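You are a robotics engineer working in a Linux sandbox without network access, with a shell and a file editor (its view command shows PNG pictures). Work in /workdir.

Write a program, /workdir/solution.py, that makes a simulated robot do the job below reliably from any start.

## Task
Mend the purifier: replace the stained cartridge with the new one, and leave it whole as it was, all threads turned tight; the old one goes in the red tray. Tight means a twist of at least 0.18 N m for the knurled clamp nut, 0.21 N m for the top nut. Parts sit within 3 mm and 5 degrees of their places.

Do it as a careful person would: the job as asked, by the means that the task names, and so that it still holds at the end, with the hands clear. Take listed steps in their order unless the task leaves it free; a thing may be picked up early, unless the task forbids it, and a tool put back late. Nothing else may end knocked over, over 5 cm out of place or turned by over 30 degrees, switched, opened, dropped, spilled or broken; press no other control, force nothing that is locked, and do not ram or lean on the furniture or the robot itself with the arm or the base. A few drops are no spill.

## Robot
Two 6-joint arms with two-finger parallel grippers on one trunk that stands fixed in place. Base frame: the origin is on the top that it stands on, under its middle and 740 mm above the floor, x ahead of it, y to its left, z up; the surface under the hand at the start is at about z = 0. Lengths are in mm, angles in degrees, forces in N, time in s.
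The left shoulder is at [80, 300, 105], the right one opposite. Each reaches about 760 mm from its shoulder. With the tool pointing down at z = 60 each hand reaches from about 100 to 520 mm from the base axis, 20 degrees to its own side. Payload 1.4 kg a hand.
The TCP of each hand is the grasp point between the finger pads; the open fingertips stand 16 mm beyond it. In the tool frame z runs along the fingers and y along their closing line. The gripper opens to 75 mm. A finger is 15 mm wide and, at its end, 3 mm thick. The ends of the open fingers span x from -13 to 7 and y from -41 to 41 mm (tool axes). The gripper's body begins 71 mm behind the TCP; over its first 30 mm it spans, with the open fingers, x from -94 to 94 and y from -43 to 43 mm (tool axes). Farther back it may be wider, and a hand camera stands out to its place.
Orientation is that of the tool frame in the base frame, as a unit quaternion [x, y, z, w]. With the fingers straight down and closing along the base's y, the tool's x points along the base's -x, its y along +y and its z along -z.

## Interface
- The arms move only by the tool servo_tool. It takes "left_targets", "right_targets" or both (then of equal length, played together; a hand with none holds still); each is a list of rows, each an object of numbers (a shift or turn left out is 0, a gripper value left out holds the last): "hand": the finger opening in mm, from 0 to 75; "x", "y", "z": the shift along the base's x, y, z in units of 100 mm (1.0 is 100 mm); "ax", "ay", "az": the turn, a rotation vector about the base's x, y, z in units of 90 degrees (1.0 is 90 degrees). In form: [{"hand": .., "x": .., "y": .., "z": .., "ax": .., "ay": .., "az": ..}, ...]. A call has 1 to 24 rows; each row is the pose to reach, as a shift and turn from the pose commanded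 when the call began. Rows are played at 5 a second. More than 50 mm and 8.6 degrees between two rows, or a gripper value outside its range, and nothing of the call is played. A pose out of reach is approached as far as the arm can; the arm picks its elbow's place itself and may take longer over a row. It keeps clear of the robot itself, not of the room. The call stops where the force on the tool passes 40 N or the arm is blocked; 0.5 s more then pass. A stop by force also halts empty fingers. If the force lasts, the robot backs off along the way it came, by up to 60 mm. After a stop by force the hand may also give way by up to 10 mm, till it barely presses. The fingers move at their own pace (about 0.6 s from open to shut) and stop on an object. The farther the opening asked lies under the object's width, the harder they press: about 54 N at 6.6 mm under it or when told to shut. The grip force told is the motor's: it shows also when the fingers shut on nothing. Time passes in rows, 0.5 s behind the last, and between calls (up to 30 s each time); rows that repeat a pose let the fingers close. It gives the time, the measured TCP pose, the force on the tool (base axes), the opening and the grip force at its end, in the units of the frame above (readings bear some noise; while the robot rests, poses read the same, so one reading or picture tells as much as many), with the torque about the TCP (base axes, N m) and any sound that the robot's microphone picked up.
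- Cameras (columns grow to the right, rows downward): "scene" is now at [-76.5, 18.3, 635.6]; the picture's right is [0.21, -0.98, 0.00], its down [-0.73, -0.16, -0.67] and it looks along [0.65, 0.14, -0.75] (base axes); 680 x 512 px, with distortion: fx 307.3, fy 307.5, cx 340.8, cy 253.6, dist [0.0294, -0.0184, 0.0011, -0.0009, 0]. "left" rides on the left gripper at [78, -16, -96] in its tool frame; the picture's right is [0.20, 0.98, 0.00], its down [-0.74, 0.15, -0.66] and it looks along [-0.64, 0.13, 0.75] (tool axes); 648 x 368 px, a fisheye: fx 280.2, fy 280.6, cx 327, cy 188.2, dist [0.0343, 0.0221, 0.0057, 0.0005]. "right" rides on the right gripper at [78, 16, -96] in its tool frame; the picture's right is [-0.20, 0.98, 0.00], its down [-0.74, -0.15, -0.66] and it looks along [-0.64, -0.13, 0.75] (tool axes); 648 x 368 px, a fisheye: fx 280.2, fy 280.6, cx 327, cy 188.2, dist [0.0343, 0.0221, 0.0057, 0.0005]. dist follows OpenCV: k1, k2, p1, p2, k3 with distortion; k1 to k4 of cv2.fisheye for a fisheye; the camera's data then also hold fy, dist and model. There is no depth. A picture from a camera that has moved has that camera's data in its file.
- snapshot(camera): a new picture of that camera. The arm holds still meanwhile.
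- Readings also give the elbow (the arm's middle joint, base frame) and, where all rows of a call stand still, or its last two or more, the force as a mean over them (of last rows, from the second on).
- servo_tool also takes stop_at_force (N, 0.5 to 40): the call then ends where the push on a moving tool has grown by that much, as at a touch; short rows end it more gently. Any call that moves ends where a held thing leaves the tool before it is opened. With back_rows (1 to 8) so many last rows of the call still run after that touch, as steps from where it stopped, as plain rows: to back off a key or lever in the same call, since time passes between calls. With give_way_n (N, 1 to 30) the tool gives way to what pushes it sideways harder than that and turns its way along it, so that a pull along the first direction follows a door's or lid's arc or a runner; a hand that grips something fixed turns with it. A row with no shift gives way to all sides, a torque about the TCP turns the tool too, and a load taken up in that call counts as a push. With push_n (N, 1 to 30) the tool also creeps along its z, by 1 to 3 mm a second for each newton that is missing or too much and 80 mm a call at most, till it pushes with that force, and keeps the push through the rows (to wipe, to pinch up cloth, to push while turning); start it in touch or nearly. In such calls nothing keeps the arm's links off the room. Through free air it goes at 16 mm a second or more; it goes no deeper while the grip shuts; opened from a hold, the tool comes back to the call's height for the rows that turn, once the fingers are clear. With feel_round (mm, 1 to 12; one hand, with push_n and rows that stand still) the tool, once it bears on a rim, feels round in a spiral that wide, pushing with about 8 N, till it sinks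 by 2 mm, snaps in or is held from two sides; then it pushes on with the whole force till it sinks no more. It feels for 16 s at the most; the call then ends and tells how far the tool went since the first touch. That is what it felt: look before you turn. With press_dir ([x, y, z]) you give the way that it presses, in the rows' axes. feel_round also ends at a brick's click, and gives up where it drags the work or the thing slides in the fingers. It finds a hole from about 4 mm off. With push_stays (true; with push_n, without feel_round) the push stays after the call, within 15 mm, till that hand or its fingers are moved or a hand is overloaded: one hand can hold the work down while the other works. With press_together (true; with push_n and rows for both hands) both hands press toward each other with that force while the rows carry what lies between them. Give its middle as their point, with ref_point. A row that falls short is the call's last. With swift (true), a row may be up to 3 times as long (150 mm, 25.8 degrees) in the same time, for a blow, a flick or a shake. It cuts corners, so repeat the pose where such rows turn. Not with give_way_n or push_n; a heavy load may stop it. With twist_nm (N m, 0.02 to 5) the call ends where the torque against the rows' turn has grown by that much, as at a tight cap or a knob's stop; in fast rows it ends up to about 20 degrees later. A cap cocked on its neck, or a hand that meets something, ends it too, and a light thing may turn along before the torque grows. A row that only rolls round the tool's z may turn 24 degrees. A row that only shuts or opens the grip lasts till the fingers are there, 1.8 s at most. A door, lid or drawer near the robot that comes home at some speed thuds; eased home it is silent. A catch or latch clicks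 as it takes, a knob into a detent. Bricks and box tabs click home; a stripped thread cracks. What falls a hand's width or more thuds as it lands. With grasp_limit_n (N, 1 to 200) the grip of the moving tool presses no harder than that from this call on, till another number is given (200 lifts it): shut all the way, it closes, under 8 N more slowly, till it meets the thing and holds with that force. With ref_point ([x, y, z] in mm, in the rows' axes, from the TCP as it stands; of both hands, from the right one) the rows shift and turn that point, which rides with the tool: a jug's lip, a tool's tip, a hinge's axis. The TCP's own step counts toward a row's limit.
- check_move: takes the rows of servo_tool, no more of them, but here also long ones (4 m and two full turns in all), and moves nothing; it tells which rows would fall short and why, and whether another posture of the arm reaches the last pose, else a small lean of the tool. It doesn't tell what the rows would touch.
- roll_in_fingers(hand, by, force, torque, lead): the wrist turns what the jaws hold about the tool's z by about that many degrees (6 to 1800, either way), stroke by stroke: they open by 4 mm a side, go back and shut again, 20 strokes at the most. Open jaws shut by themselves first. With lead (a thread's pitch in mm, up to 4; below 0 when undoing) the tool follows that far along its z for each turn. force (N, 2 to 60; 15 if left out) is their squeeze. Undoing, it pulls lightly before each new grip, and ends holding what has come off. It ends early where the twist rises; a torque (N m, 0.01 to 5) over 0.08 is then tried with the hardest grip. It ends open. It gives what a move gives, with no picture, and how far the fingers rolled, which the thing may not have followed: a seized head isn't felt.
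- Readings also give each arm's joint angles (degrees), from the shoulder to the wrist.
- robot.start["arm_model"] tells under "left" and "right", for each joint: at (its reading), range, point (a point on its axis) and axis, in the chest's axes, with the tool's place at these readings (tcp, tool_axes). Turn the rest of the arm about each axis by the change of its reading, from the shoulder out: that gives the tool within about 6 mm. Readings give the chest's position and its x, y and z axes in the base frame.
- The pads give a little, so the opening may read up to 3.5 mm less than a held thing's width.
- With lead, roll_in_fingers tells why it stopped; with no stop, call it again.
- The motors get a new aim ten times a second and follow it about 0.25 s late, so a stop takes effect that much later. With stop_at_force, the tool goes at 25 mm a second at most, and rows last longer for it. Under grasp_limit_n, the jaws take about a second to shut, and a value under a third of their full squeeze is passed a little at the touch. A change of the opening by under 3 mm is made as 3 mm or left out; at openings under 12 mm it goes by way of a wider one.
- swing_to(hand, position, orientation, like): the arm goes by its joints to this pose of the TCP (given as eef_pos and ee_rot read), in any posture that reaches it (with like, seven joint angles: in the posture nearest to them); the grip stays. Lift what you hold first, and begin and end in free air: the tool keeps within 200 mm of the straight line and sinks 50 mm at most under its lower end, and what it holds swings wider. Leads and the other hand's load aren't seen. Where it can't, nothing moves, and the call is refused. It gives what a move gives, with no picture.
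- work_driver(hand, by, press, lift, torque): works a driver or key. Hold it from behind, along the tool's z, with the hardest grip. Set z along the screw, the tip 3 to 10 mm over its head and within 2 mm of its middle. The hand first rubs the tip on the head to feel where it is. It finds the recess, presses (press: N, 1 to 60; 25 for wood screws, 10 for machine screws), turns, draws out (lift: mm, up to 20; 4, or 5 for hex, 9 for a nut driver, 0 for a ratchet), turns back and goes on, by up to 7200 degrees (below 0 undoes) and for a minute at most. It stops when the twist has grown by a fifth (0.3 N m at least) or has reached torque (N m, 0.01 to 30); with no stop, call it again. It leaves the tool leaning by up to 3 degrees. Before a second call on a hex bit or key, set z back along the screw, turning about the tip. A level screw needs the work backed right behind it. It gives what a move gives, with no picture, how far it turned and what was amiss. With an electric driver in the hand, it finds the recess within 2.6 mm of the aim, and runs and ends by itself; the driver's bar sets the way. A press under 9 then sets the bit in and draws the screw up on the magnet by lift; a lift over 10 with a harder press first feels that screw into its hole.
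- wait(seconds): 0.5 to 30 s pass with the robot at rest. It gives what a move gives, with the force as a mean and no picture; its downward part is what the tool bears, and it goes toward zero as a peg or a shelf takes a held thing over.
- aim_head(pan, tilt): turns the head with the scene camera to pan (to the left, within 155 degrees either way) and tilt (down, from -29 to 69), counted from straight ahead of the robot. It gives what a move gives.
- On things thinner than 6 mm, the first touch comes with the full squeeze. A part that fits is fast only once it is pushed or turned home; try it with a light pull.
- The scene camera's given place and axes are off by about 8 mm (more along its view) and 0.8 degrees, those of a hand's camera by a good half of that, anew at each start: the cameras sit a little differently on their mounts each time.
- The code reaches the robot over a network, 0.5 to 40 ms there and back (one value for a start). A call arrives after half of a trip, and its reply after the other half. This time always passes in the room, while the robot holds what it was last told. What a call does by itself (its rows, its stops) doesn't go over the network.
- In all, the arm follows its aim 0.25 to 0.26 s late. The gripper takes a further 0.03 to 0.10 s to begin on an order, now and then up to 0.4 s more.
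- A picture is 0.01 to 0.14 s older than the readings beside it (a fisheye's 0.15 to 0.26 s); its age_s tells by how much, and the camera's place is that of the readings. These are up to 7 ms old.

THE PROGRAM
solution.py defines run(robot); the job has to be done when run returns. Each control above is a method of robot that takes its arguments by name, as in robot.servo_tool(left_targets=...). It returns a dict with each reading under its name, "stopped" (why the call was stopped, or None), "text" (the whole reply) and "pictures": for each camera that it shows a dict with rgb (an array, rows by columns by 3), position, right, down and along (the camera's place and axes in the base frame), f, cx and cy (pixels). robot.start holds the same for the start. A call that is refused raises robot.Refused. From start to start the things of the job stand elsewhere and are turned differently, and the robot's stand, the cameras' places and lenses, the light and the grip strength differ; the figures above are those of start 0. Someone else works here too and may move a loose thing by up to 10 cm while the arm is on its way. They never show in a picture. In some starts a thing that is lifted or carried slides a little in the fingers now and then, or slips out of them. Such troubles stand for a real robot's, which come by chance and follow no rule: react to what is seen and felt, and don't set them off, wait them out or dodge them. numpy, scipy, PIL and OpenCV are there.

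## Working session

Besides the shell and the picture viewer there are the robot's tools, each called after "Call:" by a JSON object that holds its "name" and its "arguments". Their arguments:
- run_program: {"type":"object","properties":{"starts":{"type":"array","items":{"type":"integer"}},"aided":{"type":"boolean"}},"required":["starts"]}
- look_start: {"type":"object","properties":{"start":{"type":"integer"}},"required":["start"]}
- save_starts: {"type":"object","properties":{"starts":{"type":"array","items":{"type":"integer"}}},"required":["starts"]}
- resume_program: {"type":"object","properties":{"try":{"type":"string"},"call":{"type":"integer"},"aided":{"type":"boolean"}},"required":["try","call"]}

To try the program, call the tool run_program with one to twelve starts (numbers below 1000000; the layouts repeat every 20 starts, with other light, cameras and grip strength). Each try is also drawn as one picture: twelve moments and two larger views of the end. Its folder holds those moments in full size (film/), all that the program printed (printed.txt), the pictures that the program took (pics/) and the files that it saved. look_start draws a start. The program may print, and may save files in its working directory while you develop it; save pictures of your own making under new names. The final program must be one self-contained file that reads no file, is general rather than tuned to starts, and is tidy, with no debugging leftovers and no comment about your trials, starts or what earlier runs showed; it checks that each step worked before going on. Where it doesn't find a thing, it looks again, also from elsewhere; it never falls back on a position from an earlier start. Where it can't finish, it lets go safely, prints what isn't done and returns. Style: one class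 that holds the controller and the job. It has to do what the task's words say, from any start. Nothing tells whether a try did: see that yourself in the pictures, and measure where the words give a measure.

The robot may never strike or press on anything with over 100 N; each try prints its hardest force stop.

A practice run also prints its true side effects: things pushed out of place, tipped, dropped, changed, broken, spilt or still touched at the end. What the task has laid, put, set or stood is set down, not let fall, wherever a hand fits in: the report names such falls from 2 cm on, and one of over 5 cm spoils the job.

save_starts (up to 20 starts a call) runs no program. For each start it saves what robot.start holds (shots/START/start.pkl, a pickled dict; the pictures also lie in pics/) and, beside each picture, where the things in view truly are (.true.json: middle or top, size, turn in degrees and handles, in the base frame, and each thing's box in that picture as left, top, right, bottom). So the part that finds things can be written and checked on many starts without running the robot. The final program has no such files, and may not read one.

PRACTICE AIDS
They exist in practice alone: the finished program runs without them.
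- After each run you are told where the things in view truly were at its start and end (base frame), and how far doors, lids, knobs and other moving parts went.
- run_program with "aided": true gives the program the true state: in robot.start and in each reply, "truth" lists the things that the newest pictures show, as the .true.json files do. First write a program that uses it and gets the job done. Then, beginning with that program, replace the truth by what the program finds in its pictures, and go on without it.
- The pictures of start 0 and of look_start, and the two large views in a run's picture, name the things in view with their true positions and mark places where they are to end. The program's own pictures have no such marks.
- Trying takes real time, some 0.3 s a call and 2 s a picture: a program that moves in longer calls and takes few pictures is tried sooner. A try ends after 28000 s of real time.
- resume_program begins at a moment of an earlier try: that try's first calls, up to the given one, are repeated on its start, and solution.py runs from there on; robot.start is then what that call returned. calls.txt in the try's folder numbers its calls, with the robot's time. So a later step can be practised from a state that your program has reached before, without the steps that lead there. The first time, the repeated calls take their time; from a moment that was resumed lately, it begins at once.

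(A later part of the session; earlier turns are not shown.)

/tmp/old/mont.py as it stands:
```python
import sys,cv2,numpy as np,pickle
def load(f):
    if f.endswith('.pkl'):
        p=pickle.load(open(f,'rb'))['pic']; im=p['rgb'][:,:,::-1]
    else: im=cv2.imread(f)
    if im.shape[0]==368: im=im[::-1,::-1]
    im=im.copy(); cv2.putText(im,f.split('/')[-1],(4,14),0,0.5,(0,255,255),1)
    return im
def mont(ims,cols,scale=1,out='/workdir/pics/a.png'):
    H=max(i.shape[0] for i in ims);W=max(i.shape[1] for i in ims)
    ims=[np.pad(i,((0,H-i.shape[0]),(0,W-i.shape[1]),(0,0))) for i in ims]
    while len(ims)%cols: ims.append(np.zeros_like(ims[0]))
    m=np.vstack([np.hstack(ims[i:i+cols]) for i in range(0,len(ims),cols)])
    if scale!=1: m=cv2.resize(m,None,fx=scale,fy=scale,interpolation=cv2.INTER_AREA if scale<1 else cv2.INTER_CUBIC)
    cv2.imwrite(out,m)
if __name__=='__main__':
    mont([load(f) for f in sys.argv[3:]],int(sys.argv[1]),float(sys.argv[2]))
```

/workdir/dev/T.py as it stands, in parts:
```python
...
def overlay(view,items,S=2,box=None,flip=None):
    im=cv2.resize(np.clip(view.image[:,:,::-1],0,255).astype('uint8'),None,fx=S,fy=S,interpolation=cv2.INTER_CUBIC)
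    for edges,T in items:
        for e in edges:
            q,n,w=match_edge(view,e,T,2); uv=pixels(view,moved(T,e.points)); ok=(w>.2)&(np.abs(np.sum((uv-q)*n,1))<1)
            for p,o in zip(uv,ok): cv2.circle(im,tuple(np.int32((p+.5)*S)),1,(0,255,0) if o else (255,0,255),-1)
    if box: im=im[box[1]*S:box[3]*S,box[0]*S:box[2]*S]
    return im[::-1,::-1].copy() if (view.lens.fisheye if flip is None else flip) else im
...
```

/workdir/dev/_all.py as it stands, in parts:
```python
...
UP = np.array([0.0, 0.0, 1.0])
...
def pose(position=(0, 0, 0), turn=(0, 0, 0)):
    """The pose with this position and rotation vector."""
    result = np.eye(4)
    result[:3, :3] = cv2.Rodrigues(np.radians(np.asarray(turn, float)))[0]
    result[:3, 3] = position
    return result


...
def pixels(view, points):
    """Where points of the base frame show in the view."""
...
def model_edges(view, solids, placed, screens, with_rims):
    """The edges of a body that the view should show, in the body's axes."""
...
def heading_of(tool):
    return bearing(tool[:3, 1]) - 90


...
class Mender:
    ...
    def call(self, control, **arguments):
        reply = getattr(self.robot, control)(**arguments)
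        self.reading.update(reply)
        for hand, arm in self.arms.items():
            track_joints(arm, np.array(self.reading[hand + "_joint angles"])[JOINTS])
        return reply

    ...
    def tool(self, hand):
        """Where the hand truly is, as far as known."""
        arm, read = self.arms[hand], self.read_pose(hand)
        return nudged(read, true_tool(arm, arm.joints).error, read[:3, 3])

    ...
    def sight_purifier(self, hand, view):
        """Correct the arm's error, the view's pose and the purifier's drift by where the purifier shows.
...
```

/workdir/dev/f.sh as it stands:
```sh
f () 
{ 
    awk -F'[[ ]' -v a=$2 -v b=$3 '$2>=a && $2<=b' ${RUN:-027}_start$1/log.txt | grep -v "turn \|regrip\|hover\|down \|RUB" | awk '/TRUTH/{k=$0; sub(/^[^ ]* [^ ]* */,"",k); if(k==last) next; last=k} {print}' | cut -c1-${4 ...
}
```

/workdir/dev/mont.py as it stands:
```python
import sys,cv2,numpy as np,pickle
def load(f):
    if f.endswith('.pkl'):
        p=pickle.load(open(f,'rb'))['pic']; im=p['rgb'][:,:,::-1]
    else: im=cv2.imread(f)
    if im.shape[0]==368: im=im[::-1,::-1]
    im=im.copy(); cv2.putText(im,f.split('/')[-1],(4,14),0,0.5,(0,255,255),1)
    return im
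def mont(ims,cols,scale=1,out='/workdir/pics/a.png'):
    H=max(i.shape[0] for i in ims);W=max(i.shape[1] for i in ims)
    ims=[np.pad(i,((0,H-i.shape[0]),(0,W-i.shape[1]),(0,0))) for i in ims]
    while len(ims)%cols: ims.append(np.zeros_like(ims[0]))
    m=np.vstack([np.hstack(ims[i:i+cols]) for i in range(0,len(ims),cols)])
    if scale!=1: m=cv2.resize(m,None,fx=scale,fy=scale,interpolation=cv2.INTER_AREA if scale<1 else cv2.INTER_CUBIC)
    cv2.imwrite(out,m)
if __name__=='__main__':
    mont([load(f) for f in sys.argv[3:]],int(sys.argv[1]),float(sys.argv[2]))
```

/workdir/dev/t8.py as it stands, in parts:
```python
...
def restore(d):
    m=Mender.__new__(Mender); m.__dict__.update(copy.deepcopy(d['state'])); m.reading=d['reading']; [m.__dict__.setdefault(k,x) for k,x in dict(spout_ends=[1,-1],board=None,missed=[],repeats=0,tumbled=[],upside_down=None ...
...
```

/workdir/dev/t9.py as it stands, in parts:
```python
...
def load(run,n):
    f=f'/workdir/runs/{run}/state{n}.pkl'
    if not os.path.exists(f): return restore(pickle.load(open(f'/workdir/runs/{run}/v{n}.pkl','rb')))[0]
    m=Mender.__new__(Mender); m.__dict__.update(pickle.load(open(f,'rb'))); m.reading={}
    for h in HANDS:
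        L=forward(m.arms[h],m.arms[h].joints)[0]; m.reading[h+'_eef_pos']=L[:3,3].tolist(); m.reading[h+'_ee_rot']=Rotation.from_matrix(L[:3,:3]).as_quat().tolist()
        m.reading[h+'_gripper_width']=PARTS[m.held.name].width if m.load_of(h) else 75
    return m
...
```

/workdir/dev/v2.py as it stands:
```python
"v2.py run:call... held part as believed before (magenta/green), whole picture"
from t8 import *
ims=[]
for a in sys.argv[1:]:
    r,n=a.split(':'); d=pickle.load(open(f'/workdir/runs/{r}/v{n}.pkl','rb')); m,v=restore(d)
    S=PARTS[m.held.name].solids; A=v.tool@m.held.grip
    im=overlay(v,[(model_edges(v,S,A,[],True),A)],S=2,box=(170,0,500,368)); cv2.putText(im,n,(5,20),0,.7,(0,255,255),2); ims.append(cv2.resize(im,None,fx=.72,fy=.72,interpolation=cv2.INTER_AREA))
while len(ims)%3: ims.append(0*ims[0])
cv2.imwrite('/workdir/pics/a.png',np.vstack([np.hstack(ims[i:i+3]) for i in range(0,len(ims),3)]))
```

View /workdir/pics/a.png

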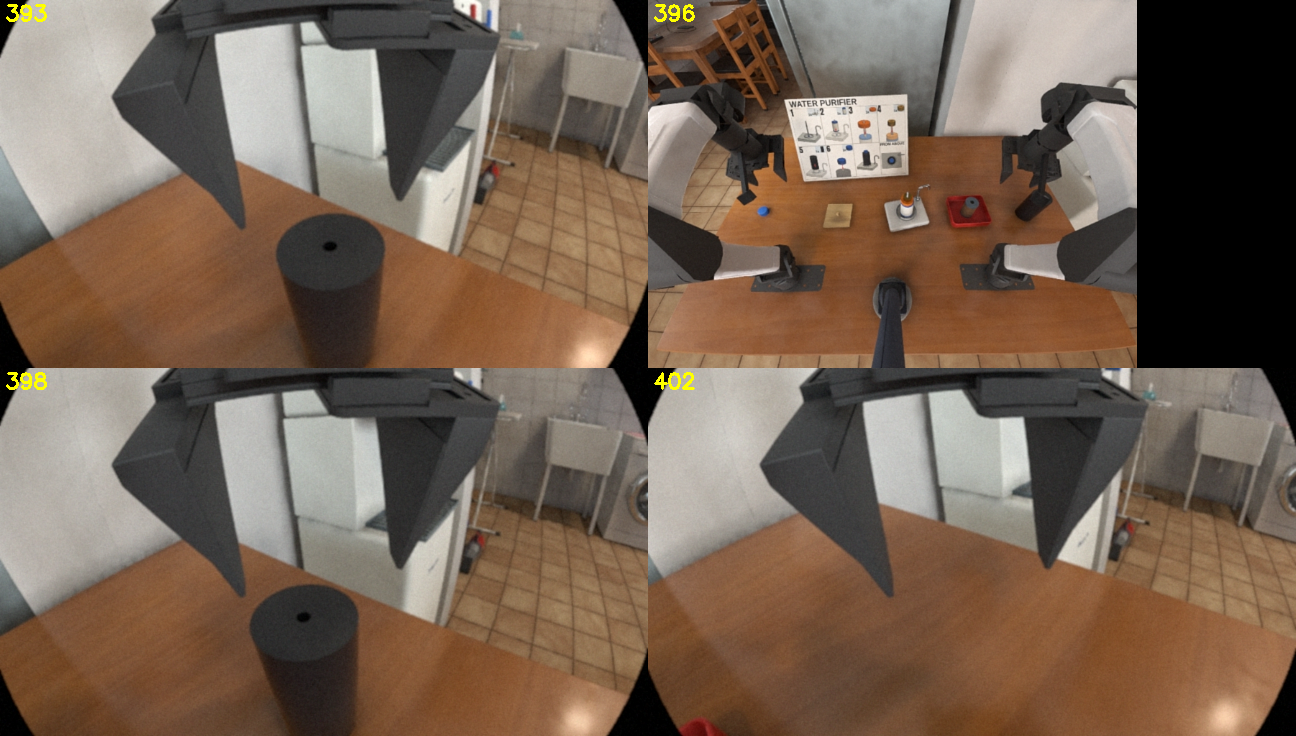

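```bash
cd /workdir; cat src/c_vision.py; sed -n 1,110p src/d_find.py
```

```text
# ---------------------------------------------------------------- cameras and colours

TABLE_RGB = np.array([125.0, 82.0, 50.0])
# How things look once a picture is balanced to give the table the colour above.
SHADES = {
    "table": [(125, 82, 50), (70, 45, 27), (160, 115, 85), (140, 85, 40)],
    "wood": [(170, 135, 85), (110, 88, 55)],
    "white": [(200, 200, 195), (135, 135, 130), (150, 132, 115)],
    "black": [(30, 30, 30), (62, 62, 62), (58, 48, 44)],
    "blue": [(45, 95, 190), (22, 42, 90), (75, 115, 180), (75, 90, 108), (48, 58, 72)],
    "orange": [(225, 122, 28), (195, 108, 42), (135, 70, 22), (208, 120, 66)],
    "brass": [(150, 114, 50), (110, 82, 32), (76, 57, 26), (232, 198, 112), (105, 68, 20), (88, 48, 10), (72, 34, 4)],
    "red": [(160, 42, 38), (90, 20, 18), (190, 80, 72)],
}


def colour_features(rgb):
    red, green, blue = np.moveaxis(np.log(np.asarray(rgb, np.float32) + 6), -1, 0)
    return np.stack([(red - green) / 0.06, (blue - green) / 0.09, (red + green + blue) / 0.75], -1)


def colour_maps(image):
    """For each colour, how likely each pixel is to show it."""
    features = colour_features(np.maximum(cv2.GaussianBlur(image, (0, 0), 0.8), 0))
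    maps = {name: sum((1 + np.sum((features - shade) ** 2, -1) / 8) ** -5 for shade in colour_features(shades))
            for name, shades in SHADES.items()}
    total = sum(maps.values())
    return {name: weight / total for name, weight in maps.items()}


def lens_of(picture):
    return Record(focal=np.array([picture["f"], picture["fy"]]), centre=np.array([picture["cx"], picture["cy"]]),
                  dist=np.array(picture["dist"], float), fisheye=picture["model"] == "fisheye")


def given_pose(picture):
    result = pose(picture["position"])
    result[:3, :3] = Rotation.from_matrix(np.array([picture[k] for k in ("right", "down", "along")]).T).as_matrix()
    return result


def pixels(view, points):
    """Where points of the base frame show in the view."""
    local, k = (points - view.pose[:3, 3]) @ view.pose[:3, :3], view.lens.dist
    if view.lens.fisheye:
        across = np.hypot(local[..., 0], local[..., 1]) + 1e-9
        angle = np.arctan2(across, local[..., 2])
        flat = local[..., :2] * (angle * np.polyval([*k[::-1], 1], angle ** 2) / across)[..., None]
    else:
        x, y = np.clip(np.moveaxis(local[..., :2] / np.maximum(local[..., 2:], 1), -1, 0), -1.6, 1.6)
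        square = x * x + y * y
        gain = np.polyval([k[4], k[1], k[0], 1], square)
        flat = np.stack([x * gain + 2 * k[2] * x * y + k[3] * (square + 2 * x * x),
                         y * gain + 2 * k[3] * x * y + k[2] * (square + 2 * y * y)], -1)
    return flat * view.lens.focal + view.lens.centre


def rays(view, spots):
    """The directions in the base frame that these pixels look along."""
    flat = (np.asarray(spots, float) - view.lens.centre) / view.lens.focal
    if view.lens.fisheye:
        angles = np.linspace(0, 1.6, 400)
        angle = np.interp(norm(flat, axis=1), angles * np.polyval([*view.lens.dist[::-1], 1], angles ** 2), angles)
        local = np.c_[unit(flat) * np.sin(angle)[:, None], np.cos(angle)]
    else:
        local = np.c_[cv2.undistortPoints(flat[:, None], np.eye(3), view.lens.dist)[:, 0], np.ones(len(flat))]
    return unit(local) @ view.pose[:3, :3].T


def sampled(image, spots):
    spots = np.asarray(spots, np.float32)
    grid = spots if spots.ndim == 3 else spots[None]
    values = cv2.remap(image, grid[..., 0], grid[..., 1], cv2.INTER_LINEAR, borderMode=cv2.BORDER_CONSTANT)
    return values if spots.ndim == 3 else values[0]


def in_frame(view, spots, margin=4):
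    height, width = view.image.shape[:2]
    inside = np.all((spots > margin) & (spots < [width - 1 - margin, height - 1 - margin]), -1)
    return inside & (norm((spots - view.lens.centre) / view.lens.focal, axis=-1) < 1.1)


def make_view(picture, camera_pose, tool=None, opening=0.0):
    """A picture with the pose of its camera, balanced on the colour of the table."""
    view = Record(lens=lens_of(picture), pose=camera_pose, tool=tool, opening=opening)
    image = picture["rgb"].astype(np.float32)
    spots = np.mgrid[3:image.shape[1]:6, 3:image.shape[0]:6].reshape(2, -1).T
    colours = image[spots[:, 1], spots[:, 0]] + 1
    ratios = colours[:, 1:] / colours[:, :1]
    table = np.all((ratios > [0.5, 0.25]) & (ratios < [0.76, 0.58]), 1) & (rays(view, spots)[:, 2] < -0.6)
    if table.sum() > 100:
        image *= (TABLE_RGB / np.median(colours[table], 0)).astype(np.float32)
    view.image = cv2.GaussianBlur(image, (0, 0), 0.5)
    view.colours = colour_maps(image)
    return view


# ---------------------------------------------------------------- fitting models to edges

def silhouette(solid, eye, spacing):
    """Points along the solid's outline as seen from the eye, with tangents and outward normals."""
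    middle = solid.core.mean(0)
    sight, offsets = unit(middle - eye), solid.core - eye
    across = unit(np.cross(sight, [0.3, 0.5, 0.8]))
    flat = offsets @ np.c_[across, np.cross(sight, across)] / np.maximum(offsets @ sight, 1)[:, None]
    corners = solid.core[cv2.convexHull(flat.astype(np.float32), returnPoints=False)[:, 0]]
    sides = np.roll(corners, -1, 0) - corners
    normals = unit(np.cross(corners - eye, sides))
    normals *= np.sign(np.sum(normals * (corners - middle), 1))[:, None]
    lengths = np.r_[0, np.cumsum(norm(sides, axis=1))]
    place = np.interp(np.arange(spacing / 2, lengths[-1], spacing), lengths, np.arange(len(lengths)))
    side, share = place.astype(int), place[:, None] % 1
    return corners[side] + share * sides[side] + solid.fillet * normals[side], unit(sides)[side], normals[side]


def unhidden(view, points, screens):
    """Which points are hidden neither by the fingers nor by the screens, pairs of pose and solids."""
    toward = view.pose[:3, 3] - points
    reach = norm(toward, axis=1)[:, None]
    steps = np.arange(2.5, min(reach.max(), 420), 2.5)
    path = points[:, None] + unit(toward)[:, None] * np.minimum(steps, reach)[..., None]
    clear = in_frame(view, pixels(view, points))
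    for placed, solids in screens:
        local = moved(inv(placed), path)
        for solid in solids:
            clear &= solid.distance(local).min(1) > 0.2
    if view.tool is not None:
        clear &= finger_distance(moved(inv(view.tool), path), view.opening).min(1) > 1.0
    return clear


def model_edges(view, solids, placed, screens, with_rims):
    """The edges of a body that the view should show, in the body's axes."""
    eye, edges = moved(inv(placed), view.pose[:3, 3]), []
    for solid in solids:
        lines = [(*silhouette(solid, eye, max(2.0, norm(eye) / 90)), solid.colour)]
        for rim, facing in solid.rims if with_rims else []:
            if (eye - rim[0]) @ facing > 0:
                outward = unit(rim - rim.mean(0))
                inner = (solid.distance(rim + outward) < 0.5) | (outward @ unit(eye - rim.mean(0)) > 0.2)
                lines.append((rim[inner], np.cross(UP, outward)[inner], outward[inner], None))
        others = [(placed, [other for other in solids if other is not solid]), *screens]
        for points, tangents, normals, colour in lines:
            seen = unhidden(view, moved(placed, points), others) if len(points) else []
            if np.any(seen):
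                edges.append(Record(points=points[seen], tangents=tangents[seen], normals=normals[seen], colour=colour))
    return edges


def projected_edge(view, edge, placed):
    """An edge's pixels and its outward normals in the picture."""
    spots, ahead, beside = (pixels(view, moved(placed, edge.points + 0.1 * step))
                            for step in (0, edge.tangents, edge.normals))
    across = unit(ahead - spots)[:, ::-1] * [-1, 1]
    return spots, across * np.sign(np.sum(across * (beside - spots), 1))[:, None]


def match_edge(view, edge, placed, reach):
    """Search across an edge for where it is in the picture: spots, normals and weights."""
    spots, across = projected_edge(view, edge, placed)
    along = across[:, ::-1] * [-1, 1]
    offsets = np.arange(-reach - 3, reach + 3.1, 0.5)
    line = spots[:, None] + offsets[:, None] * across[:, None]
    profile = sum(sampled(view.image, line + step * along[:, None]) for step in (-1, 0, 1)) / 3
    contrast = 10 * norm(profile[:, 8:-4] - profile[:, 4:-8], axis=2) / np.sqrt(profile[:, 6:-6].mean(2) + 40)
    score, offsets = contrast, offsets[6:-6]
    if edge.colour:
        likeness = sampled(view.colours[edge.colour], line)
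        score = contrast * (0.15 + likeness[:, :-12]) * (1.2 - likeness[:, 12:])
    rows = np.arange(len(spots))
    rough = np.argmax(np.minimum(score, 30 + 0.2 * score) * np.exp(-0.5 * (offsets / reach) ** 2), 1)
    best = np.argmax(contrast * (np.abs(np.arange(len(offsets)) - rough[:, None]) <= 2), 1).clip(1, len(offsets) - 2)
    before, peak, after = (contrast[rows, best + step] for step in (-1, 0, 1))
    shift = offsets[best] + 0.25 * np.clip((before - after) / np.minimum(before - 2 * peak + after, -1e-6), -2, 2)
    weights = np.clip((score[rows, rough] - 4) / 14, 0, 1) * (peak >= np.maximum(before, after))
    return spots + shift[:, None] * across, across, weights


def match_shift(view, edges, placed, reach):
    """Like match_edge for a body that may be far off: all its edges are slid together."""
    spots, across = map(np.concatenate, zip(*(projected_edge(view, edge, placed) for edge in edges)))
    shifts = np.mgrid[-reach:reach + 1:2, -reach:reach + 1:2].reshape(2, -1).T
    score = np.zeros(len(shifts))
    for edge in edges:
        if edge.colour not in (None, "table"):
            own, outward = projected_edge(view, edge, placed)
            inside, outside = (sampled(view.colours[edge.colour], shifts[:, None] + own + side * outward)
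                               for side in (-4, 4))
            score += np.sum(inside * (1.2 - outside), 1)
    best = shifts[np.argmax((score + 1) * (1 - 0.2 * np.sum(shifts ** 2, 1) / reach ** 2))]
    return spots + best, across, np.full(len(spots), 20.0)


def fit_edges(view, edges_at, start, prior, pivot, reaches):
    """Fit a body's pose to the picture, given the covariance of its shift and its turn about the pivot.

    support is the share of its visible edges that were found where they should be."""
    change, stiffness = np.zeros(6), inv(prior)
    result = Record(pose=start, change=change, covariance=prior, support=0.0, count=0)
    for reach in reaches:
        edges = edges_at(result.pose, reach)
        if not edges:
            return Record(pose=start, change=np.zeros(6), covariance=prior, support=0.0, count=0)
        points = np.vstack([edge.points for edge in edges])
        if reach > 12:
            spots, across, weights = match_shift(view, edges, result.pose, reach)
        else:
            matches = [match_edge(view, edge, result.pose, reach) for edge in edges]
            spots, across, weights = map(np.concatenate, zip(*matches))

        def misses(trial):
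            return np.sum((pixels(view, moved(nudged(start, trial, pivot), points)) - spots) * across, 1)

        for width in (0.5, 0.3, 0.2, 0.2):
            miss = misses(change)
            slopes = np.array([misses(change + 0.01 * axis) - miss for axis in np.eye(6)]).T / 0.01
            trust = weights / (1 + (miss / (width * reach + 0.2)) ** 2) / (0.4 * reach + 0.2) ** 2
            covariance = inv(slopes.T @ (trust[:, None] * slopes) + stiffness)
            change = change - covariance @ (slopes.T @ (trust * miss) + stiffness @ change)
        found = (weights > 0.2) & (np.abs(misses(change)) < 1.0)
        result = Record(pose=nudged(start, change, pivot), change=change, covariance=covariance,
                        support=found.mean(), count=int(found.sum()))
    return result


def fit_body(view, solids, start, prior, screens=(), pivot=None, reaches=(9, 6, 4, 3, 2, 2)):
    return fit_edges(view, lambda placed, reach: model_edges(view, solids, placed, screens, reach <= 6),
                     start, prior, start[:3, 3] if pivot is None else pivot, reaches)


def spread(shift, turn, axes=np.eye(4)):
    """The covariance of a shift and a turn with these deviations along these axes."""
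    frame = np.kron(np.eye(2), axes[:3, :3])
    return frame @ np.diag(np.r_[np.broadcast_to(shift, 3), np.broadcast_to(turn, 3)] ** 2.0) @ frame.T


def finger_edges(view):
    """The outline of both fingers in tool axes."""
    eye, edges = moved(inv(view.tool), view.pose[:3, 3]), []
    for side in (-1, 1):
        lines = [(FINGER_BACK, 1, (3, 14, 16))]
        if view.opening / 2 - side * eye[1] > 10:
            lines.append((FINGER_FRONT, -1, (4, 24)))
        for corners, outward, counts in lines:
            corners = (corners + [0, view.opening / 2, 0]) * [1, side, 1]
            for first, last, count in zip(corners, corners[1:], counts):
                share = np.linspace(0.25, 0.75, count) if count < 5 else np.linspace(0.08, 0.85, count)
                edges.append(Record(points=first + share[:, None] * (last - first), colour="black",
                                    tangents=np.tile(unit(last - first), (count, 1)),
                                    normals=np.tile([0, outward * side, 0] if count > 3 else UP, (count, 1))))
    return edges


# ---------------------------------------------------------------- finding things

def outlines(view, solids, placed):
    """The solids, the farthest first, each with its outline in the picture."""
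    eye = moved(inv(placed), view.pose[:3, 3])
    ordered = sorted(solids, key=lambda solid: -norm(solid.core.mean(0) - eye))
    return [(solid, pixels(view, moved(placed, silhouette(solid, eye, 3.0)[0]))) for solid in ordered]


def cover_map(view, screens):
    """For each pixel, the height of the tallest screen that it shows: 0 for none, 255 for the hand's fingers.

    A screen can hide only such things as reach down below its top."""
    height, width = view.image.shape[:2]
    spots = np.mgrid[0:height:4, 0:width:4][::-1].reshape(2, -1).T + 1.5
    clear = in_frame(view, spots, 0)
    if view.tool is not None:
        path = view.pose[:3, 3] + rays(view, spots)[:, None] * np.arange(50, 180, 3.0)[:, None]
        clear &= finger_distance(moved(inv(view.tool), path), view.opening).min(1) > 1.5
    cover = np.kron(~clear.reshape(-(-height // 4), -1), np.full((4, 4), 255, np.uint8))[:height, :width]
    for placed, solids in screens:
        if (placed[:3, 3] - view.pose[:3, 3]) @ view.pose[:3, 2] > 30:
            margin = min(6 * view.lens.focal[0] / norm(placed[:3, 3] - view.pose[:3, 3]), 8)
            for solid, outline in outlines(view, solids, placed):
                patch, corners = np.zeros((height, width), np.uint8), [np.int32(np.round(outline))]
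                top = np.clip(moved(placed, solid.core)[:, 2].max() + solid.fillet, 10, 255)
                cv2.fillPoly(patch, corners, top)
                cv2.polylines(patch, corners, True, top, int(2 * margin) + 1)
                cover = np.maximum(cover, patch)
    return cover


def resemblance(view, solids, placed, cover):
    """From 0 to 1, how well the colours in and round the body's outline agree with it."""
    drawn = outlines(view, solids, placed)
    corners = np.vstack([outline for _, outline in drawn])
    rim = int(np.clip(0.12 * np.ptp(corners, axis=0).min(), 2, 12))
    left, top = np.maximum(np.floor(corners.min(0)).astype(int) - rim - 1, 0)
    right, bottom = np.maximum(np.ceil(corners.max(0)).astype(int) + rim + 2, 0)
    window = np.s_[top:bottom, left:right]
    usable = cover[window] < max(0, min(moved(placed, solid.core)[:, 2].min() for solid in solids)) + 5
    labels = np.zeros(usable.shape, np.uint8)
    if not labels.size:
        return 0.0
    for label, (_, outline) in enumerate(drawn, 1):
        cv2.fillPoly(labels, [np.int32((outline - [left, top]) * 16)], label, shift=4)
    scores, areas = [], []
    for label, (solid, _) in enumerate(drawn, 1):
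        inside = (labels == label) & usable
        if solid.colour and inside.sum() > 5:
            around = cv2.dilate(inside.astype(np.uint8), np.ones((2 * rim + 1,) * 2)) > 0
            around &= (labels == 0) & usable
            likeness = view.colours[solid.colour][window]
            spill = likeness[around].mean() if around.any() and solid.colour != "table" else 0.0
            scores.append(likeness[inside].mean() * (1 - 0.8 * spill))
            areas.append(inside.sum())
    whole = cv2.contourArea(cv2.convexHull(corners.astype(np.float32)))
    return np.average(scores, weights=np.sqrt(areas)) * min(1.0, 1.8 * sum(areas) / whole) if scores else 0.0


FLAT_STANCES = [pose(turn=[0, 0, yaw]) for yaw in range(0, 180, 15)]


def stances_of(name):
    """The poses that a part can rest in on a level top."""
    size = PARTS[name]
    lying = [pose(size.radius * UP, [0, 0, yaw]) @ pose(turn=[0, 90, 0]) for yaw in range(0, 360, 15)]
    return [pose(size.height / 2 * UP), *lying]


def at_rest(placed, may_lean=False):
    """The upright or lying pose of a part that is nearest to this one."""
    tilt = tilt_of(placed)
    if abs(tilt - 90) > 45:
        return pose(placed[:3, 3])
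    return pose(placed[:3, 3], [0, 0, bearing(placed[:3, 2])]) @ pose(turn=[0, tilt if may_lean else 90, 0])


def refine_body(view, solids, placed, screens, cover, reaches, leaning=False):
    """Fit a resting body from a guess of its pose, and score the fit from 0 to 1."""
    size = np.ptp(np.vstack([solid.core for solid in solids]), axis=0).max()
    scale = size * view.lens.focal[0] / norm(placed[:3, 3] - view.pose[:3, 3])
    prior = spread([15, 15, 8], 12) if leaning else spread([15, 15, 0.5 if view.tool is None else 4], [0.7, 0.7, 12])
    fit = fit_body(view, solids, placed, prior, screens, reaches=[*(r for r in reaches if r < scale / 4), 4, 3, 2, 2])
    fit.score = resemblance(view, solids, fit.pose, cover) * min(1.0, 0.4 + fit.support)
    return fit


def guess_poses(view, solids, stances, floor, cover):
    """Poses on a floor that put the body's first solid at a patch of its colour, each with its resemblance."""
    eye, key, guesses = view.pose[:3, 3], solids[0], []
    mask = ((view.colours[key.colour] > 0.45) & (cover < floor.height + 5)).astype(np.uint8)
    _, _, sizes, middles = cv2.connectedComponentsWithStats(cv2.morphologyEx(mask, cv2.MORPH_OPEN, np.ones((2, 2))))
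    for area, ray in zip(sizes[1:, cv2.CC_STAT_AREA], rays(view, middles)[1:]):
        trials = []
        for stance in stances if ray[2] < -0.2 else []:
            middle = moved(stance, key.core.mean(0))
            distance = (middle[2] + floor.height - eye[2]) / ray[2]
            filled = area / (np.ptp(key.core, axis=0).max() * view.lens.focal[0] / distance) ** 2
            if distance > 0 and 0.06 < filled < 3 and floor.bears(eye + ray * distance):
                placed = pose(eye + ray * distance - middle) @ stance
                trials.append((resemblance(view, solids, placed, cover), placed))
        trials.sort(key=lambda trial: -trial[0])
        guesses += trials[:2] + [trial for trial in trials[2:] if trial[1][2, 2] > 0.9][:1]
    return guesses


def find_body(view, solids, stances, floors, screens=(), last=None, may_lean=False):
    """Fit the body at its last place, or else wherever it may rest on one of the floors; the fits, best first."""
```

```bash
cd /workdir/dev; cat v4.py t8.py T.py
```

```text
"v4.py name run:call... : the fits of a loose part, zoomed"
from t8 import *
name=sys.argv[1]; ims=[]
for a in sys.argv[2:]:
    r,n=a.split(':'); d=pickle.load(open(f'/workdir/runs/{r}/v{n}.pkl','rb')); m,v=restore(d); S=PARTS[name].solids; last=m.loose.get(name)
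    fits=find_body(v,S,stances_of(name),m.floors(name),m.screens(v,[name]),last,True)
    print(n,'last',None if last is None else (last[:3,3].round(),last[:3,2].round(2)),[(float(round(f.score,2)),float(round(f.support,2)),f.count,f.pose[:3,3].round().tolist(),f.pose[:3,2].round(2).tolist()) for f in fits[:3]])
    P=fits[0].pose if fits else last; c=pixels(v,P[:3,3][None])[0]; h=int(max(25,1.3*max(PARTS[name].height,2*PARTS[name].radius)*280/norm(P[:3,3]-v.pose[:3,3]))); h=min(h,180)
    x,y=np.clip(c,h,np.array(v.image.shape[1::-1])-h).astype(int); K=max(2,200//h)
    im=overlay(v,[(model_edges(v,S,P,[],True),P)],S=K,box=(x-h,y-h,x+h,y+h)); im=cv2.resize(im,(330,330)); cv2.putText(im,n,(5,20),0,.7,(0,255,255),2); ims.append(im)
cv2.imwrite('/workdir/pics/a.png',np.hstack(ims))
from T import *
import re,copy
def restore(d):
    m=Mender.__new__(Mender); m.__dict__.update(copy.deepcopy(d['state'])); m.reading=d['reading']; [m.__dict__.setdefault(k,x) for k,x in dict(spout_ends=[1,-1],board=None,missed=[],repeats=0,tumbled=[],upside_down=None,mapped=True,failed=[],confirmed=False).items()]; return m,make_view(d['pic'],d['pose'].copy(),None if d['tool'] is None else d['tool'].copy(),d['opening'])
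if __name__=='__main__':
  res={}
  for s in (0,1,4,6,9,11,13,16):
    L=open(f'/workdir/runs/016_start{s}/log.txt').read().splitlines(); seen=set()
    for i,l in enumerate(L):
        g=re.match(r'\[(\d+) t\d+\]\s+before shut ([a-z ]+) \[\s*(\S+)\s+(\S+)',l)
        if g and abs(float(g[3]))<5 and abs(float(g[4]))<5 and g[2] not in seen:
            name=g[2]; seen.add(name); n=int(g[1])
            while not os.path.exists(f'/workdir/runs/016_start{s}/v{n}.pkl'): n-=1
            d=pickle.load(open(f'/workdir/runs/016_start{s}/v{n}.pkl','rb')); m,v=restore(d); hand=d['camera']
            st=m.stack; m.stack=st[:-1] if name not in('housing',) else st
            ok=m.sight_purifier(hand,v); size=PARTS[name]
            seat=m.purifier@pose((size.seat+size.height/2)*UP)
            f=fit_body(v,size.solids,seat,spread([4,4,4],1),[(m.purifier,FRAME)],reaches=(9,6,4,3,2,2))
            R=pose(turn=[0,0,heading_of(v.tool)])[:3,:3]; e=(f.pose[:3,3]-seat[:3,3])@R
            res.setdefault(name,[]).append(e); print(s,n,name,hand,ok,e,turn_of(f.pose@inv(seat))@R,round(f.support,2),f.count)
  for k,e in res.items(): print(k,np.median(e,0),np.std(e,0))
"offline helpers on top of the sources"
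import sys,pickle,glob,json,os,time
src=''.join(open(f).read() for f in sorted(glob.glob('/workdir/src/[a-z]_*.py')))
exec(compile(src,'/workdir/dev/_all.py','exec')); open('/workdir/dev/_all.py','w').write(src)
np.set_printoptions(precision=2, suppress=True, linewidth=170)
from mont import mont
_load=pickle.load
def _load_view(f):
    d=_load(f)
    if isinstance(d,dict) and 'pic' in d and d['pic']['rgb'].ndim<3: d['pic']['rgb']=cv2.imdecode(d['pic']['rgb'],1)
    return d
pickle.load=_load_view
def readpose(l,h):
    T=pose(l[h+'_eef_pos']); T[:3,:3]=Rotation.from_quat(l[h+'_ee_rot']).as_matrix(); return T
def overlay(view,items,S=2,box=None,flip=None):
    im=cv2.resize(np.clip(view.image[:,:,::-1],0,255).astype('uint8'),None,fx=S,fy=S,interpolation=cv2.INTER_CUBIC)
    for edges,T in items:
        for e in edges:
            q,n,w=match_edge(view,e,T,2); uv=pixels(view,moved(T,e.points)); ok=(w>.2)&(np.abs(np.sum((uv-q)*n,1))<1)
            for p,o in zip(uv,ok): cv2.circle(im,tuple(np.int32((p+.5)*S)),1,(0,255,0) if o else (255,0,255),-1)
    if box: im=im[box[1]*S:box[3]*S,box[0]*S:box[2]*S]
    return im[::-1,::-1].copy() if (view.lens.fisheye if flip is None else flip) else im
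PAL=dict(table=(40,70,110),wood=(120,200,200),white=(255,255,255),black=(0,0,0),blue=(255,0,0),slate=(255,255,0),orange=(0,140,255),brass=(0,255,0),red=(0,0,255))
def classes(view):
    im=sum(view.colours[k][...,None]*np.array(PAL.get(k,(255,0,255))) for k in view.colours).astype('uint8')
    return im[::-1,::-1].copy() if view.lens.fisheye else im
```

```bash
cd /workdir/dev; sed -n 108,152p ../src/d_find.py; python v4.py housing 029_start73:393 029_start73:398 029_start73:470 029_start73:477
```

```text
def find_body(view, solids, stances, floors, screens=(), last=None, may_lean=False):
    """Fit the body at its last place, or else wherever it may rest on one of the floors; the fits, best first."""
    cover = cover_map(view, screens)
    for reaches in ((12, 9, 6), (24, 12, 9, 6)) if last is not None else ():
        fit = refine_body(view, solids, last, screens, cover, reaches)
        if fit.support > 0.75 and fit.count > 25 and fit.score > 0.1:
            fit.score = 1.0
            return [fit]
    guesses = [] if last is None else [(resemblance(view, solids, last, cover), last)]
    guesses += [guess for floor in floors for guess in guess_poses(view, solids, stances, floor, cover)]
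    guesses.sort(key=lambda guess: -guess[0])
    fits = [refine_body(view, solids, placed, screens, cover, (16, 12, 9, 6)) for score, placed in guesses[:5]
            if score > 0.15]
    fits.sort(key=lambda fit: -fit.score)
    for level in [fit for fit in fits[:3] if may_lean and fit.support < 0.7]:
        fit = refine_body(view, solids, level.pose, screens, cover, (12, 12, 9, 9, 6, 6), leaning=True)
        fits += [fit] if fit.support > max(0.63, level.support + 0.12) else []
    return sorted(fits, key=lambda fit: -fit.score)


def find_leaflet(view):
    """The pose of the leaning leaflet, from the nearest long line between table and white, or None."""
    along = np.arange(-205, 206, 10.0)
    fronts, middles = np.mgrid[330:580:5, -400:451:25].reshape(2, -1)
    found = []
    for yaw in range(-24, 25, 2):
        def shown(colour, back, height):
            line = moved(pose(turn=[0, 0, yaw]), np.c_[np.full_like(along, back), along, np.full_like(along, height)])
            return sampled(view.colours[colour], pixels(view, np.c_[fronts, middles, 0 * fronts][:, None] + line))

        scores = np.mean(shown("table", -9, 0) * shown("white", 5, 7) * (0.5 + 0.5 * shown("white", 110, 150)), 1)
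        found += [(score, front, middle, yaw) for score, front, middle in zip(scores, fronts, middles) if score > 0.35]
    if not found:
        return None
    _, front, middle, yaw = max(found, key=lambda line: line[0] - line[1] / 600)
    return pose([front, middle, 0], [0, 0, yaw]) @ pose(turn=[0, LEAFLET_LEAN, 0])


def bare_table(view, points, screens=()):
    """Which points of the table the view shows as bare, and which it shows at all."""
    spots = pixels(view, points)
    seen = sampled(np.float32(cover_map(view, screens) == 0), spots) > 0.9
    return seen & (sampled(view.colours["table"], spots) > 0.4), seen

393 last (array([ 279., -461.,   57.]), array([0., 0., 1.])) [(0.71, 0.49, 98, [278.0, -460.0, 56.0], [0.0, 0.01, 1.0]), (0.71, 0.49, 97, [278.0, -460.0, 56.0], [0.0, 0.0, 1.0]), (0.37, 0.17, 31, [301.0, -481.0, 35.0], [-0.93, 0.38, -0.0])]
398 last (array([ 271., -470.,   57.]), array([0., 0., 1.])) [(0.75, 0.52, 102, [278.0, -460.0, 56.0], [0.0, 0.01, 1.0]), (0.74, 0.51, 100, [278.0, -460.0, 56.0], [0.0, 0.01, 1.0]), (0.39, 0.17, 30, [310.0, -483.0, 30.0], [0.93, -0.36, -0.0])]
470 last (array([ 383., -441.,   60.]), array([0., 0., 1.])) [(0.65, 0.54, 103, [380.0, -440.0, 55.0], [-0.0, 0.0, 1.0]), (0.64, 0.52, 100, [380.0, -440.0, 55.0], [-0.0, 0.0, 1.0]), (0.31, 0.18, 31, [406.0, -456.0, 34.0], [0.99, -0.16, -0.0])]
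477 last (array([ 379., -441.,   55.]), array([0., 0., 1.])) [(0.69, 0.55, 111, [380.0, -441.0, 55.0], [-0.0, 0.0, 1.0]), (0.69, 0.56, 114, [379.0, -441.0, 56.0], [-0.0, 0.0, 1.0]), (0.35, 0.19, 35, [415.0, -456.0, 31.0], [-0.97, 0.22, 0.0])]
```

View /workdir/pics/a.png

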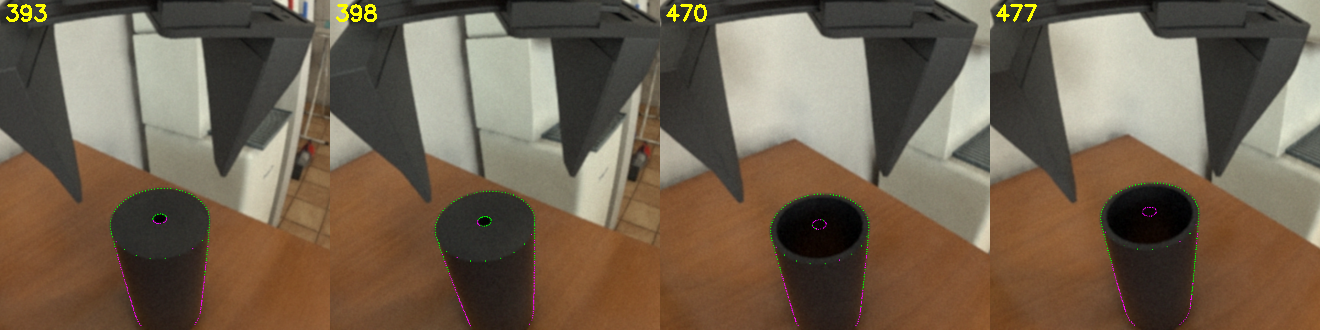

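```bash
cd /workdir/dev; cat > h2.py <<'E'
from t8 import *
for a in sys.argv[1:]:
    r,n=a.split(':'); d=pickle.load(open(f'/workdir/runs/{r}/v{n}.pkl','rb')); m,v=restore(d)
    tr={t['name']:t for t in d['reading'].get('truth') or []}
    H=v.tool@m.held.grip; R=pose(turn=[0,0,heading_of(v.tool)])[:3,:3]
    print(n,'believed mid',(H[:3,3]-m.purifier[:3,3])@R,'axis',H[:3,2]@R,'purifier',m.purifier[:2,3], 'pitch',np.degrees(np.arcsin(-v.tool[2,0])).round(), 'grip',m.held.grip[:3,3])
    for k,t in tr.items():
        if any(w in k for w in('housing','purifier','disc','clamp')): print('    ',k,t.get('centre'),t.get('top'),t.get('tilt'))
E
python h2.py 029_start82:640 029_start82:649 029_start82:658; export RUN=029; source f.sh; cd ../runs; f 82 596 628 150 | grep -v TRUTH; f 82 665 760 150 | grep -v "TRUTH\|spot " | head -50; cd ../dev; python v2.py 029_start82:640 029_start82:658
```

```text
640 believed mid [ 1.61 -1.06 94.12] axis [-0.01  0.    1.  ] purifier [234.12  89.31] pitch 27.0 grip [ 9.84 -0.21 30.79]
     purifier foot [239.0, 71.0, 72.0] None 0
     pressure disc [241.0, 83.0, 100.0] None 0
     purifier housing [246.0, 85.0, 93.0] None 1
     knurled clamp nut [241.0, 82.0, 113.0] None 0
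     purifier leaflet [603.0, 161.0, 133.0] None 0
649 believed mid [ 1.73 -0.3  93.54] axis [-0.01 -0.01  1.  ] purifier [234.12  89.31] pitch 27.0 grip [ 9.58 -0.17 30.98]
     purifier foot [239.0, 71.0, 72.0] None 0
     pressure disc [241.0, 83.0, 100.0] None 0
     purifier housing [246.0, 85.0, 93.0] None 1
     knurled clamp nut [241.0, 82.0, 113.0] None 0
     purifier leaflet [603.0, 161.0, 133.0] None 0
658 believed mid [ 1.86  0.13 93.55] axis [-0.02 -0.    1.  ] purifier [234.12  89.31] pitch 27.0 grip [ 9.64 -0.2  30.89]
     purifier foot [239.0, 71.0, 72.0] None 0
     pressure disc [241.0, 83.0, 100.0] None 0
     purifier housing [244.0, 86.0, 93.0] None 1
     knurled clamp nut [241.0, 82.0, 113.0] None 0
     purifier leaflet [603.0, 161.0, 133.0] None 0
[597 t1032]   press 4.9 [-112.7  -84.3    5.2] hd 78.8 F [-0.8, 0.3, 1.3] T [-0.16, 0.02, 0.01] w 56.7
[600 t1037]   travel right [120.6   0.5 152.8] hd 79 pitch 27 miss [-0.4  0.7  1.7] w 74.5
[601 t1037]   spot housing True [123.4   7.5  57.5] [0. 0. 1.] ['0.54/0.69', '0.54/0.73', '0.33/0.23']
[606 t1043]   spot housing True [122.    5.5  58.5] [0. 0. 1.] ['1.00/0.75']
[609 t1046]   before shut housing [-111.6  -82.7   84.3] hd 78.7 F [-0.1, 0.8, 1.1] T [0.01, 0.04, -0.04] w 74.5
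[610 t1048]   shut True [-111.5  -82.7    4.3] hd 78.5 F [0.0, -0.3, 0.0] T [0.01, -0.02, 0.0] w 56.3
[612 t1050]   grip housing S0.88 [ 0.4 -0.1 -1.4] [-0.2 -0.  -0. ] s0.88 n175 w 56.3
[613 t1054]   travel right [231.9  84.8 245. ] hd 66 pitch 26 miss [-0.1 -0.9  1.9] w 56.3
[614 t1054]   grip housing S0.84 [-0.1 -0.1 -0. ] [-0.1 -0.  -0.1] s0.84 n169 w 56.3
[614 t1054]   sight right 0 [0. 0. 0.] [0. 0. 0.] s0.59 n40 drift [0. 0.] -0.0
[615 t1058]   travel right [139.4  49.4 245. ] hd 66 pitch 26 miss [ 1.4  1.9 -1.1] w 56.3
[616 t1058]   grip housing S0.83 [ 0.2 -0.  -0.1] [-0.2  0.  -0. ] s0.83 n166 w 56.3
[616 t1058]   sight right 140 [-0.1 -0.9 -0.5] [-0.1 -0.  -0.1] s0.67 n140 drift [0.  0.3] 0.0
[619 t1062]   grip housing S0.85 [-0.3  0.   0.1] [ 0.1 -0.  -0.2] s0.85 n171 w 56.3
[619 t1062]   sight right 0 [0. 0. 0.] [ 0. -0. -0.] s0.60 n40 drift [0. 0.] -0.0
[665 t1132] checkpoint stack ['clamp nut'] held housing fitted 3 wall 5515
[668 t1142]   travel right [ 268.5 -336.7  196.3] hd -10 pitch 16 miss [-0.9  1.3 -0.6] w 56.3
[670 t1143] checkpoint stack ['clamp nut'] held housing fitted 3 wall 5555
[671 t1149]   travel right [ 275.1 -460.   148.9] hd 4 pitch 26 miss [ 0.2 -1.1  1.4] w 56.3
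[672 t1149]   grip housing S0.89 [-0.1  0.2  0. ] [ 0.   0.2 -0.4] s0.89 n178 w 56.3
[676 t1154]   press 1.0 [  45.7 -549.4    1. ] hd 4.1 F [-0.6, 1.1, -0.3] T [0.0, 0.03, 0.04] w 56.3
[678 t1156] checkpoint stack ['clamp nut'] held None fitted 3 wall 5601
[680 t1160]   travel right [ 273.7 -460.5  146.6] hd 4 pitch 48 miss [-0.4  0.7 -1.4] w 74.9
[686 t1166]   before shut housing [  45.7 -547.8   78.4] hd 3.9 F [0.0, -0.5, -0.2] T [-0.01, -0.01, 0.04] w 74.9
[687 t1167]   shut True [  45.6 -547.8   -1.7] hd 4.0 F [-0.2, -0.3, -0.5] T [0.01, 0.01, -0.02] w 56.7
[689 t1169]   grip housing S0.86 [ 2.4 -1.   0.3] [ 0.8  1.9 -0.6] s0.86 n122 w 56.7
[693 t1184]   travel right [376.2 -82.8 100.5] hd -56 pitch -40 miss [ 0.3  0.3 -0.2] w 56.7
[694 t1184]   grip housing S0.85 [ 0.2 -0.1 -0.6] [ 0.   0.6 -0.4] s0.85 n116 w 56.7
[698 t1189]   press 0.8 [ 127.  -148.4  -25.3] hd -56.4 F [0.2, 0.4, -0.7] T [0.01, -0.01, 0.03] w 56.7
[702 t1199]   travel right [345.6 -36.8 100.5] hd -55 pitch 5 miss [-1.6 -0.1 -0.8] w 74.5
[712 t1209]   before shut housing [ 111.6 -126.7   28.1] hd -55.8 F [-0.7, -1.0, -0.9] T [0.0, 0.01, -0.03] w 74.5
[713 t1211]   shut True [ 125.7 -147.2  -28.8] hd -55.9 F [0.6, -0.2, 0.5] T [0.01, 0.03, 0.04] w 56.7
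[715 t1213]   grip housing S0.73 [-0.9 -0.2 -2.2] [-0.2  0.4 -0.2] s0.29 n61 w 56.7
[718 t1226]   travel right [137.1 -80.  101.9] hd -229 pitch 5 miss [-0.3 -0.2 -1.4] w 56.7
[719 t1226]   grip housing S0.54 [1.4 0.4 1.3] [-0.  -1.8 -0.3] s0.22 n47 w 56.7
[722 t1231]   press 1.8 [-113.9 -147.8  -24.1] hd -229.0 F [-0.9, -0.6, 1.7] T [0.05, 0.07, 0.03] w 56.7
[725 t1239]   travel right [140.4 -81.3  99.5] hd -228 pitch 37 miss [ 0.3 -0.2  2.4] w 74.5
[728 t1248]   travel right [ 268.5 -336.7  196.3] hd -10 pitch 17 miss [ 0.5  1.8 -0.6] w 74.5
[731 t1262]   travel right [149.1 -79.4  95.9] hd -228 pitch 20 miss [-0.3 -1.5  0.2] w 74.5
[736 t1267]   before shut housing [ -92.6 -167.5   30.7] hd -228.5 F [0.5, -1.2, 0.6] T [0.0, 0.01, -0.03] w 74.5
[737 t1270]   shut True [-109.7 -149.7  -26.4] hd -228.3 F [0.9, 0.6, 1.0] T [0.01, 0.02, 0.02] w 56.7
[739 t1272]   grip housing S0.64 [2.9 0.2 1.8] [-0.3  0.  -0.6] s0.29 n35 w 56.7
[741 t1280]   travel right [121.  -65.4  97.3] hd 53 pitch 20 miss [ 0.9 -0.3 -0.9] w 56.7
[742 t1280]   grip housing S0.65 [-0.1 -0.2 -0.1] [0.1 0.3 0.3] s0.16 n18 w 56.7
[744 t1285]   press 2.4 [ -94.1 -128.8  -23.3] hd 52.9 F [0.3, -0.2, 4.1] T [-0.22, 0.08, 0.0] w 56.7
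[747 t1294]   travel right [121.8 -63.9 100.3] hd 53 pitch 38 miss [-1.2  1.5  2.2] w 74.9
[749 t1300]   travel right [ 268.5 -336.7  196.3] hd -10 pitch 16 miss [ 1.2 -0.7  1.5] w 74.9
[751 t1308]   travel right [135.3 -70.1 104.1] hd 54 pitch 38 miss [0.4 0.6 0.8] w 74.9
[758 t1322]   travel right [134.8 -70.9  96.7] hd 44 pitch 38 miss [ 0.6 -0.4 -1. ] w 74.9
```

View /workdir/pics/a.png

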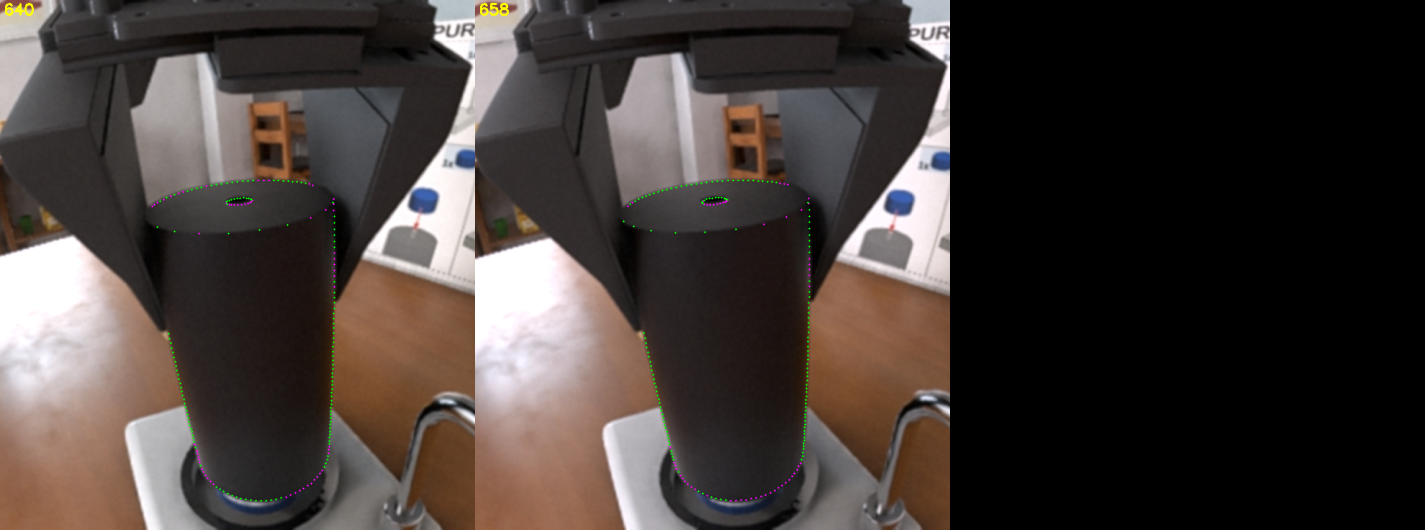

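```bash
cd /workdir/dev; cat > h3.py <<'E'
"h3.py run:call... : the purifier's fit in views with a held part"
from t8 import *
ims=[]
_f=fit_body; FITS=[]
def fit_body(*a,**k):
    f=_f(*a,**k); FITS.append((f,a)); return f
import T as TT; TT.fit_body=fit_body
for a in sys.argv[1:]:
    r,n=a.split(':'); d=pickle.load(open(f'/workdir/runs/{r}/v{n}.pkl','rb')); m,v=restore(d); FITS.clear()
    p0=v.pose.copy(); t0=v.tool.copy(); ok=m.sight_purifier(d['camera'],v); v.pose=p0; v.tool=t0
    f,args=FITS[0]; R=pose(turn=[0,0,heading_of(v.tool)])[:3,:3]
    print(n,ok,[(round(f.support,2),f.count,((f.pose[:3,3]-a[2][:3,3])@R).round(1).tolist()) for f,a in FITS])
    c=pixels(v,f.pose[:3,3][None]+24*UP)[0]; x,y=np.clip(c,[130,0],[648-130,368]).astype(int); y=int(np.clip(y,90,368-90))
    im=overlay(v,[(model_edges(v,args[1],f.pose,args[4],True),f.pose)],S=3,box=(x-110,y-90,x+110,y+90)); cv2.putText(im,n,(5,20),0,.7,(0,255,255),2); ims.append(im)
while len(ims)%2: ims.append(0*ims[0])
cv2.imwrite('/workdir/pics/a.png',np.vstack([np.hstack(ims[i:i+2]) for i in range(0,len(ims),2)]))
E
python h3.py 029_start82:619 029_start82:640; grep -h -A1 "grip housing" ../runs/029_start*/log.txt | grep sight | awk '{print $5}' | sort -n | tr '\n' ' '
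```

```text
619 0 [(np.float64(0.62), 41, [-1.8, 0.6, -1.1]), (np.float64(0.58), 42, [-1.7, 0.4, -0.4])]
640 0 [(np.float64(0.42), 68, [-2.0, 2.5, -0.2]), (np.float64(0.45), 73, [-2.0, 2.5, -0.1])]
0 0 0 0 0 0 0 0 0 0 0 0 0 0 0 0 0 0 44 55 56 57 57 57 59 61 62 63 64 65 65 66 68 70 70 72 79 79 81 82 84 86 87 89 90 91 98 100 100 102 117 119 126 128 128 129 132 135 136 138 138 139 140 145 146 149 151 152 153 153 155 155 156 156 156 170 191 191 198 
```

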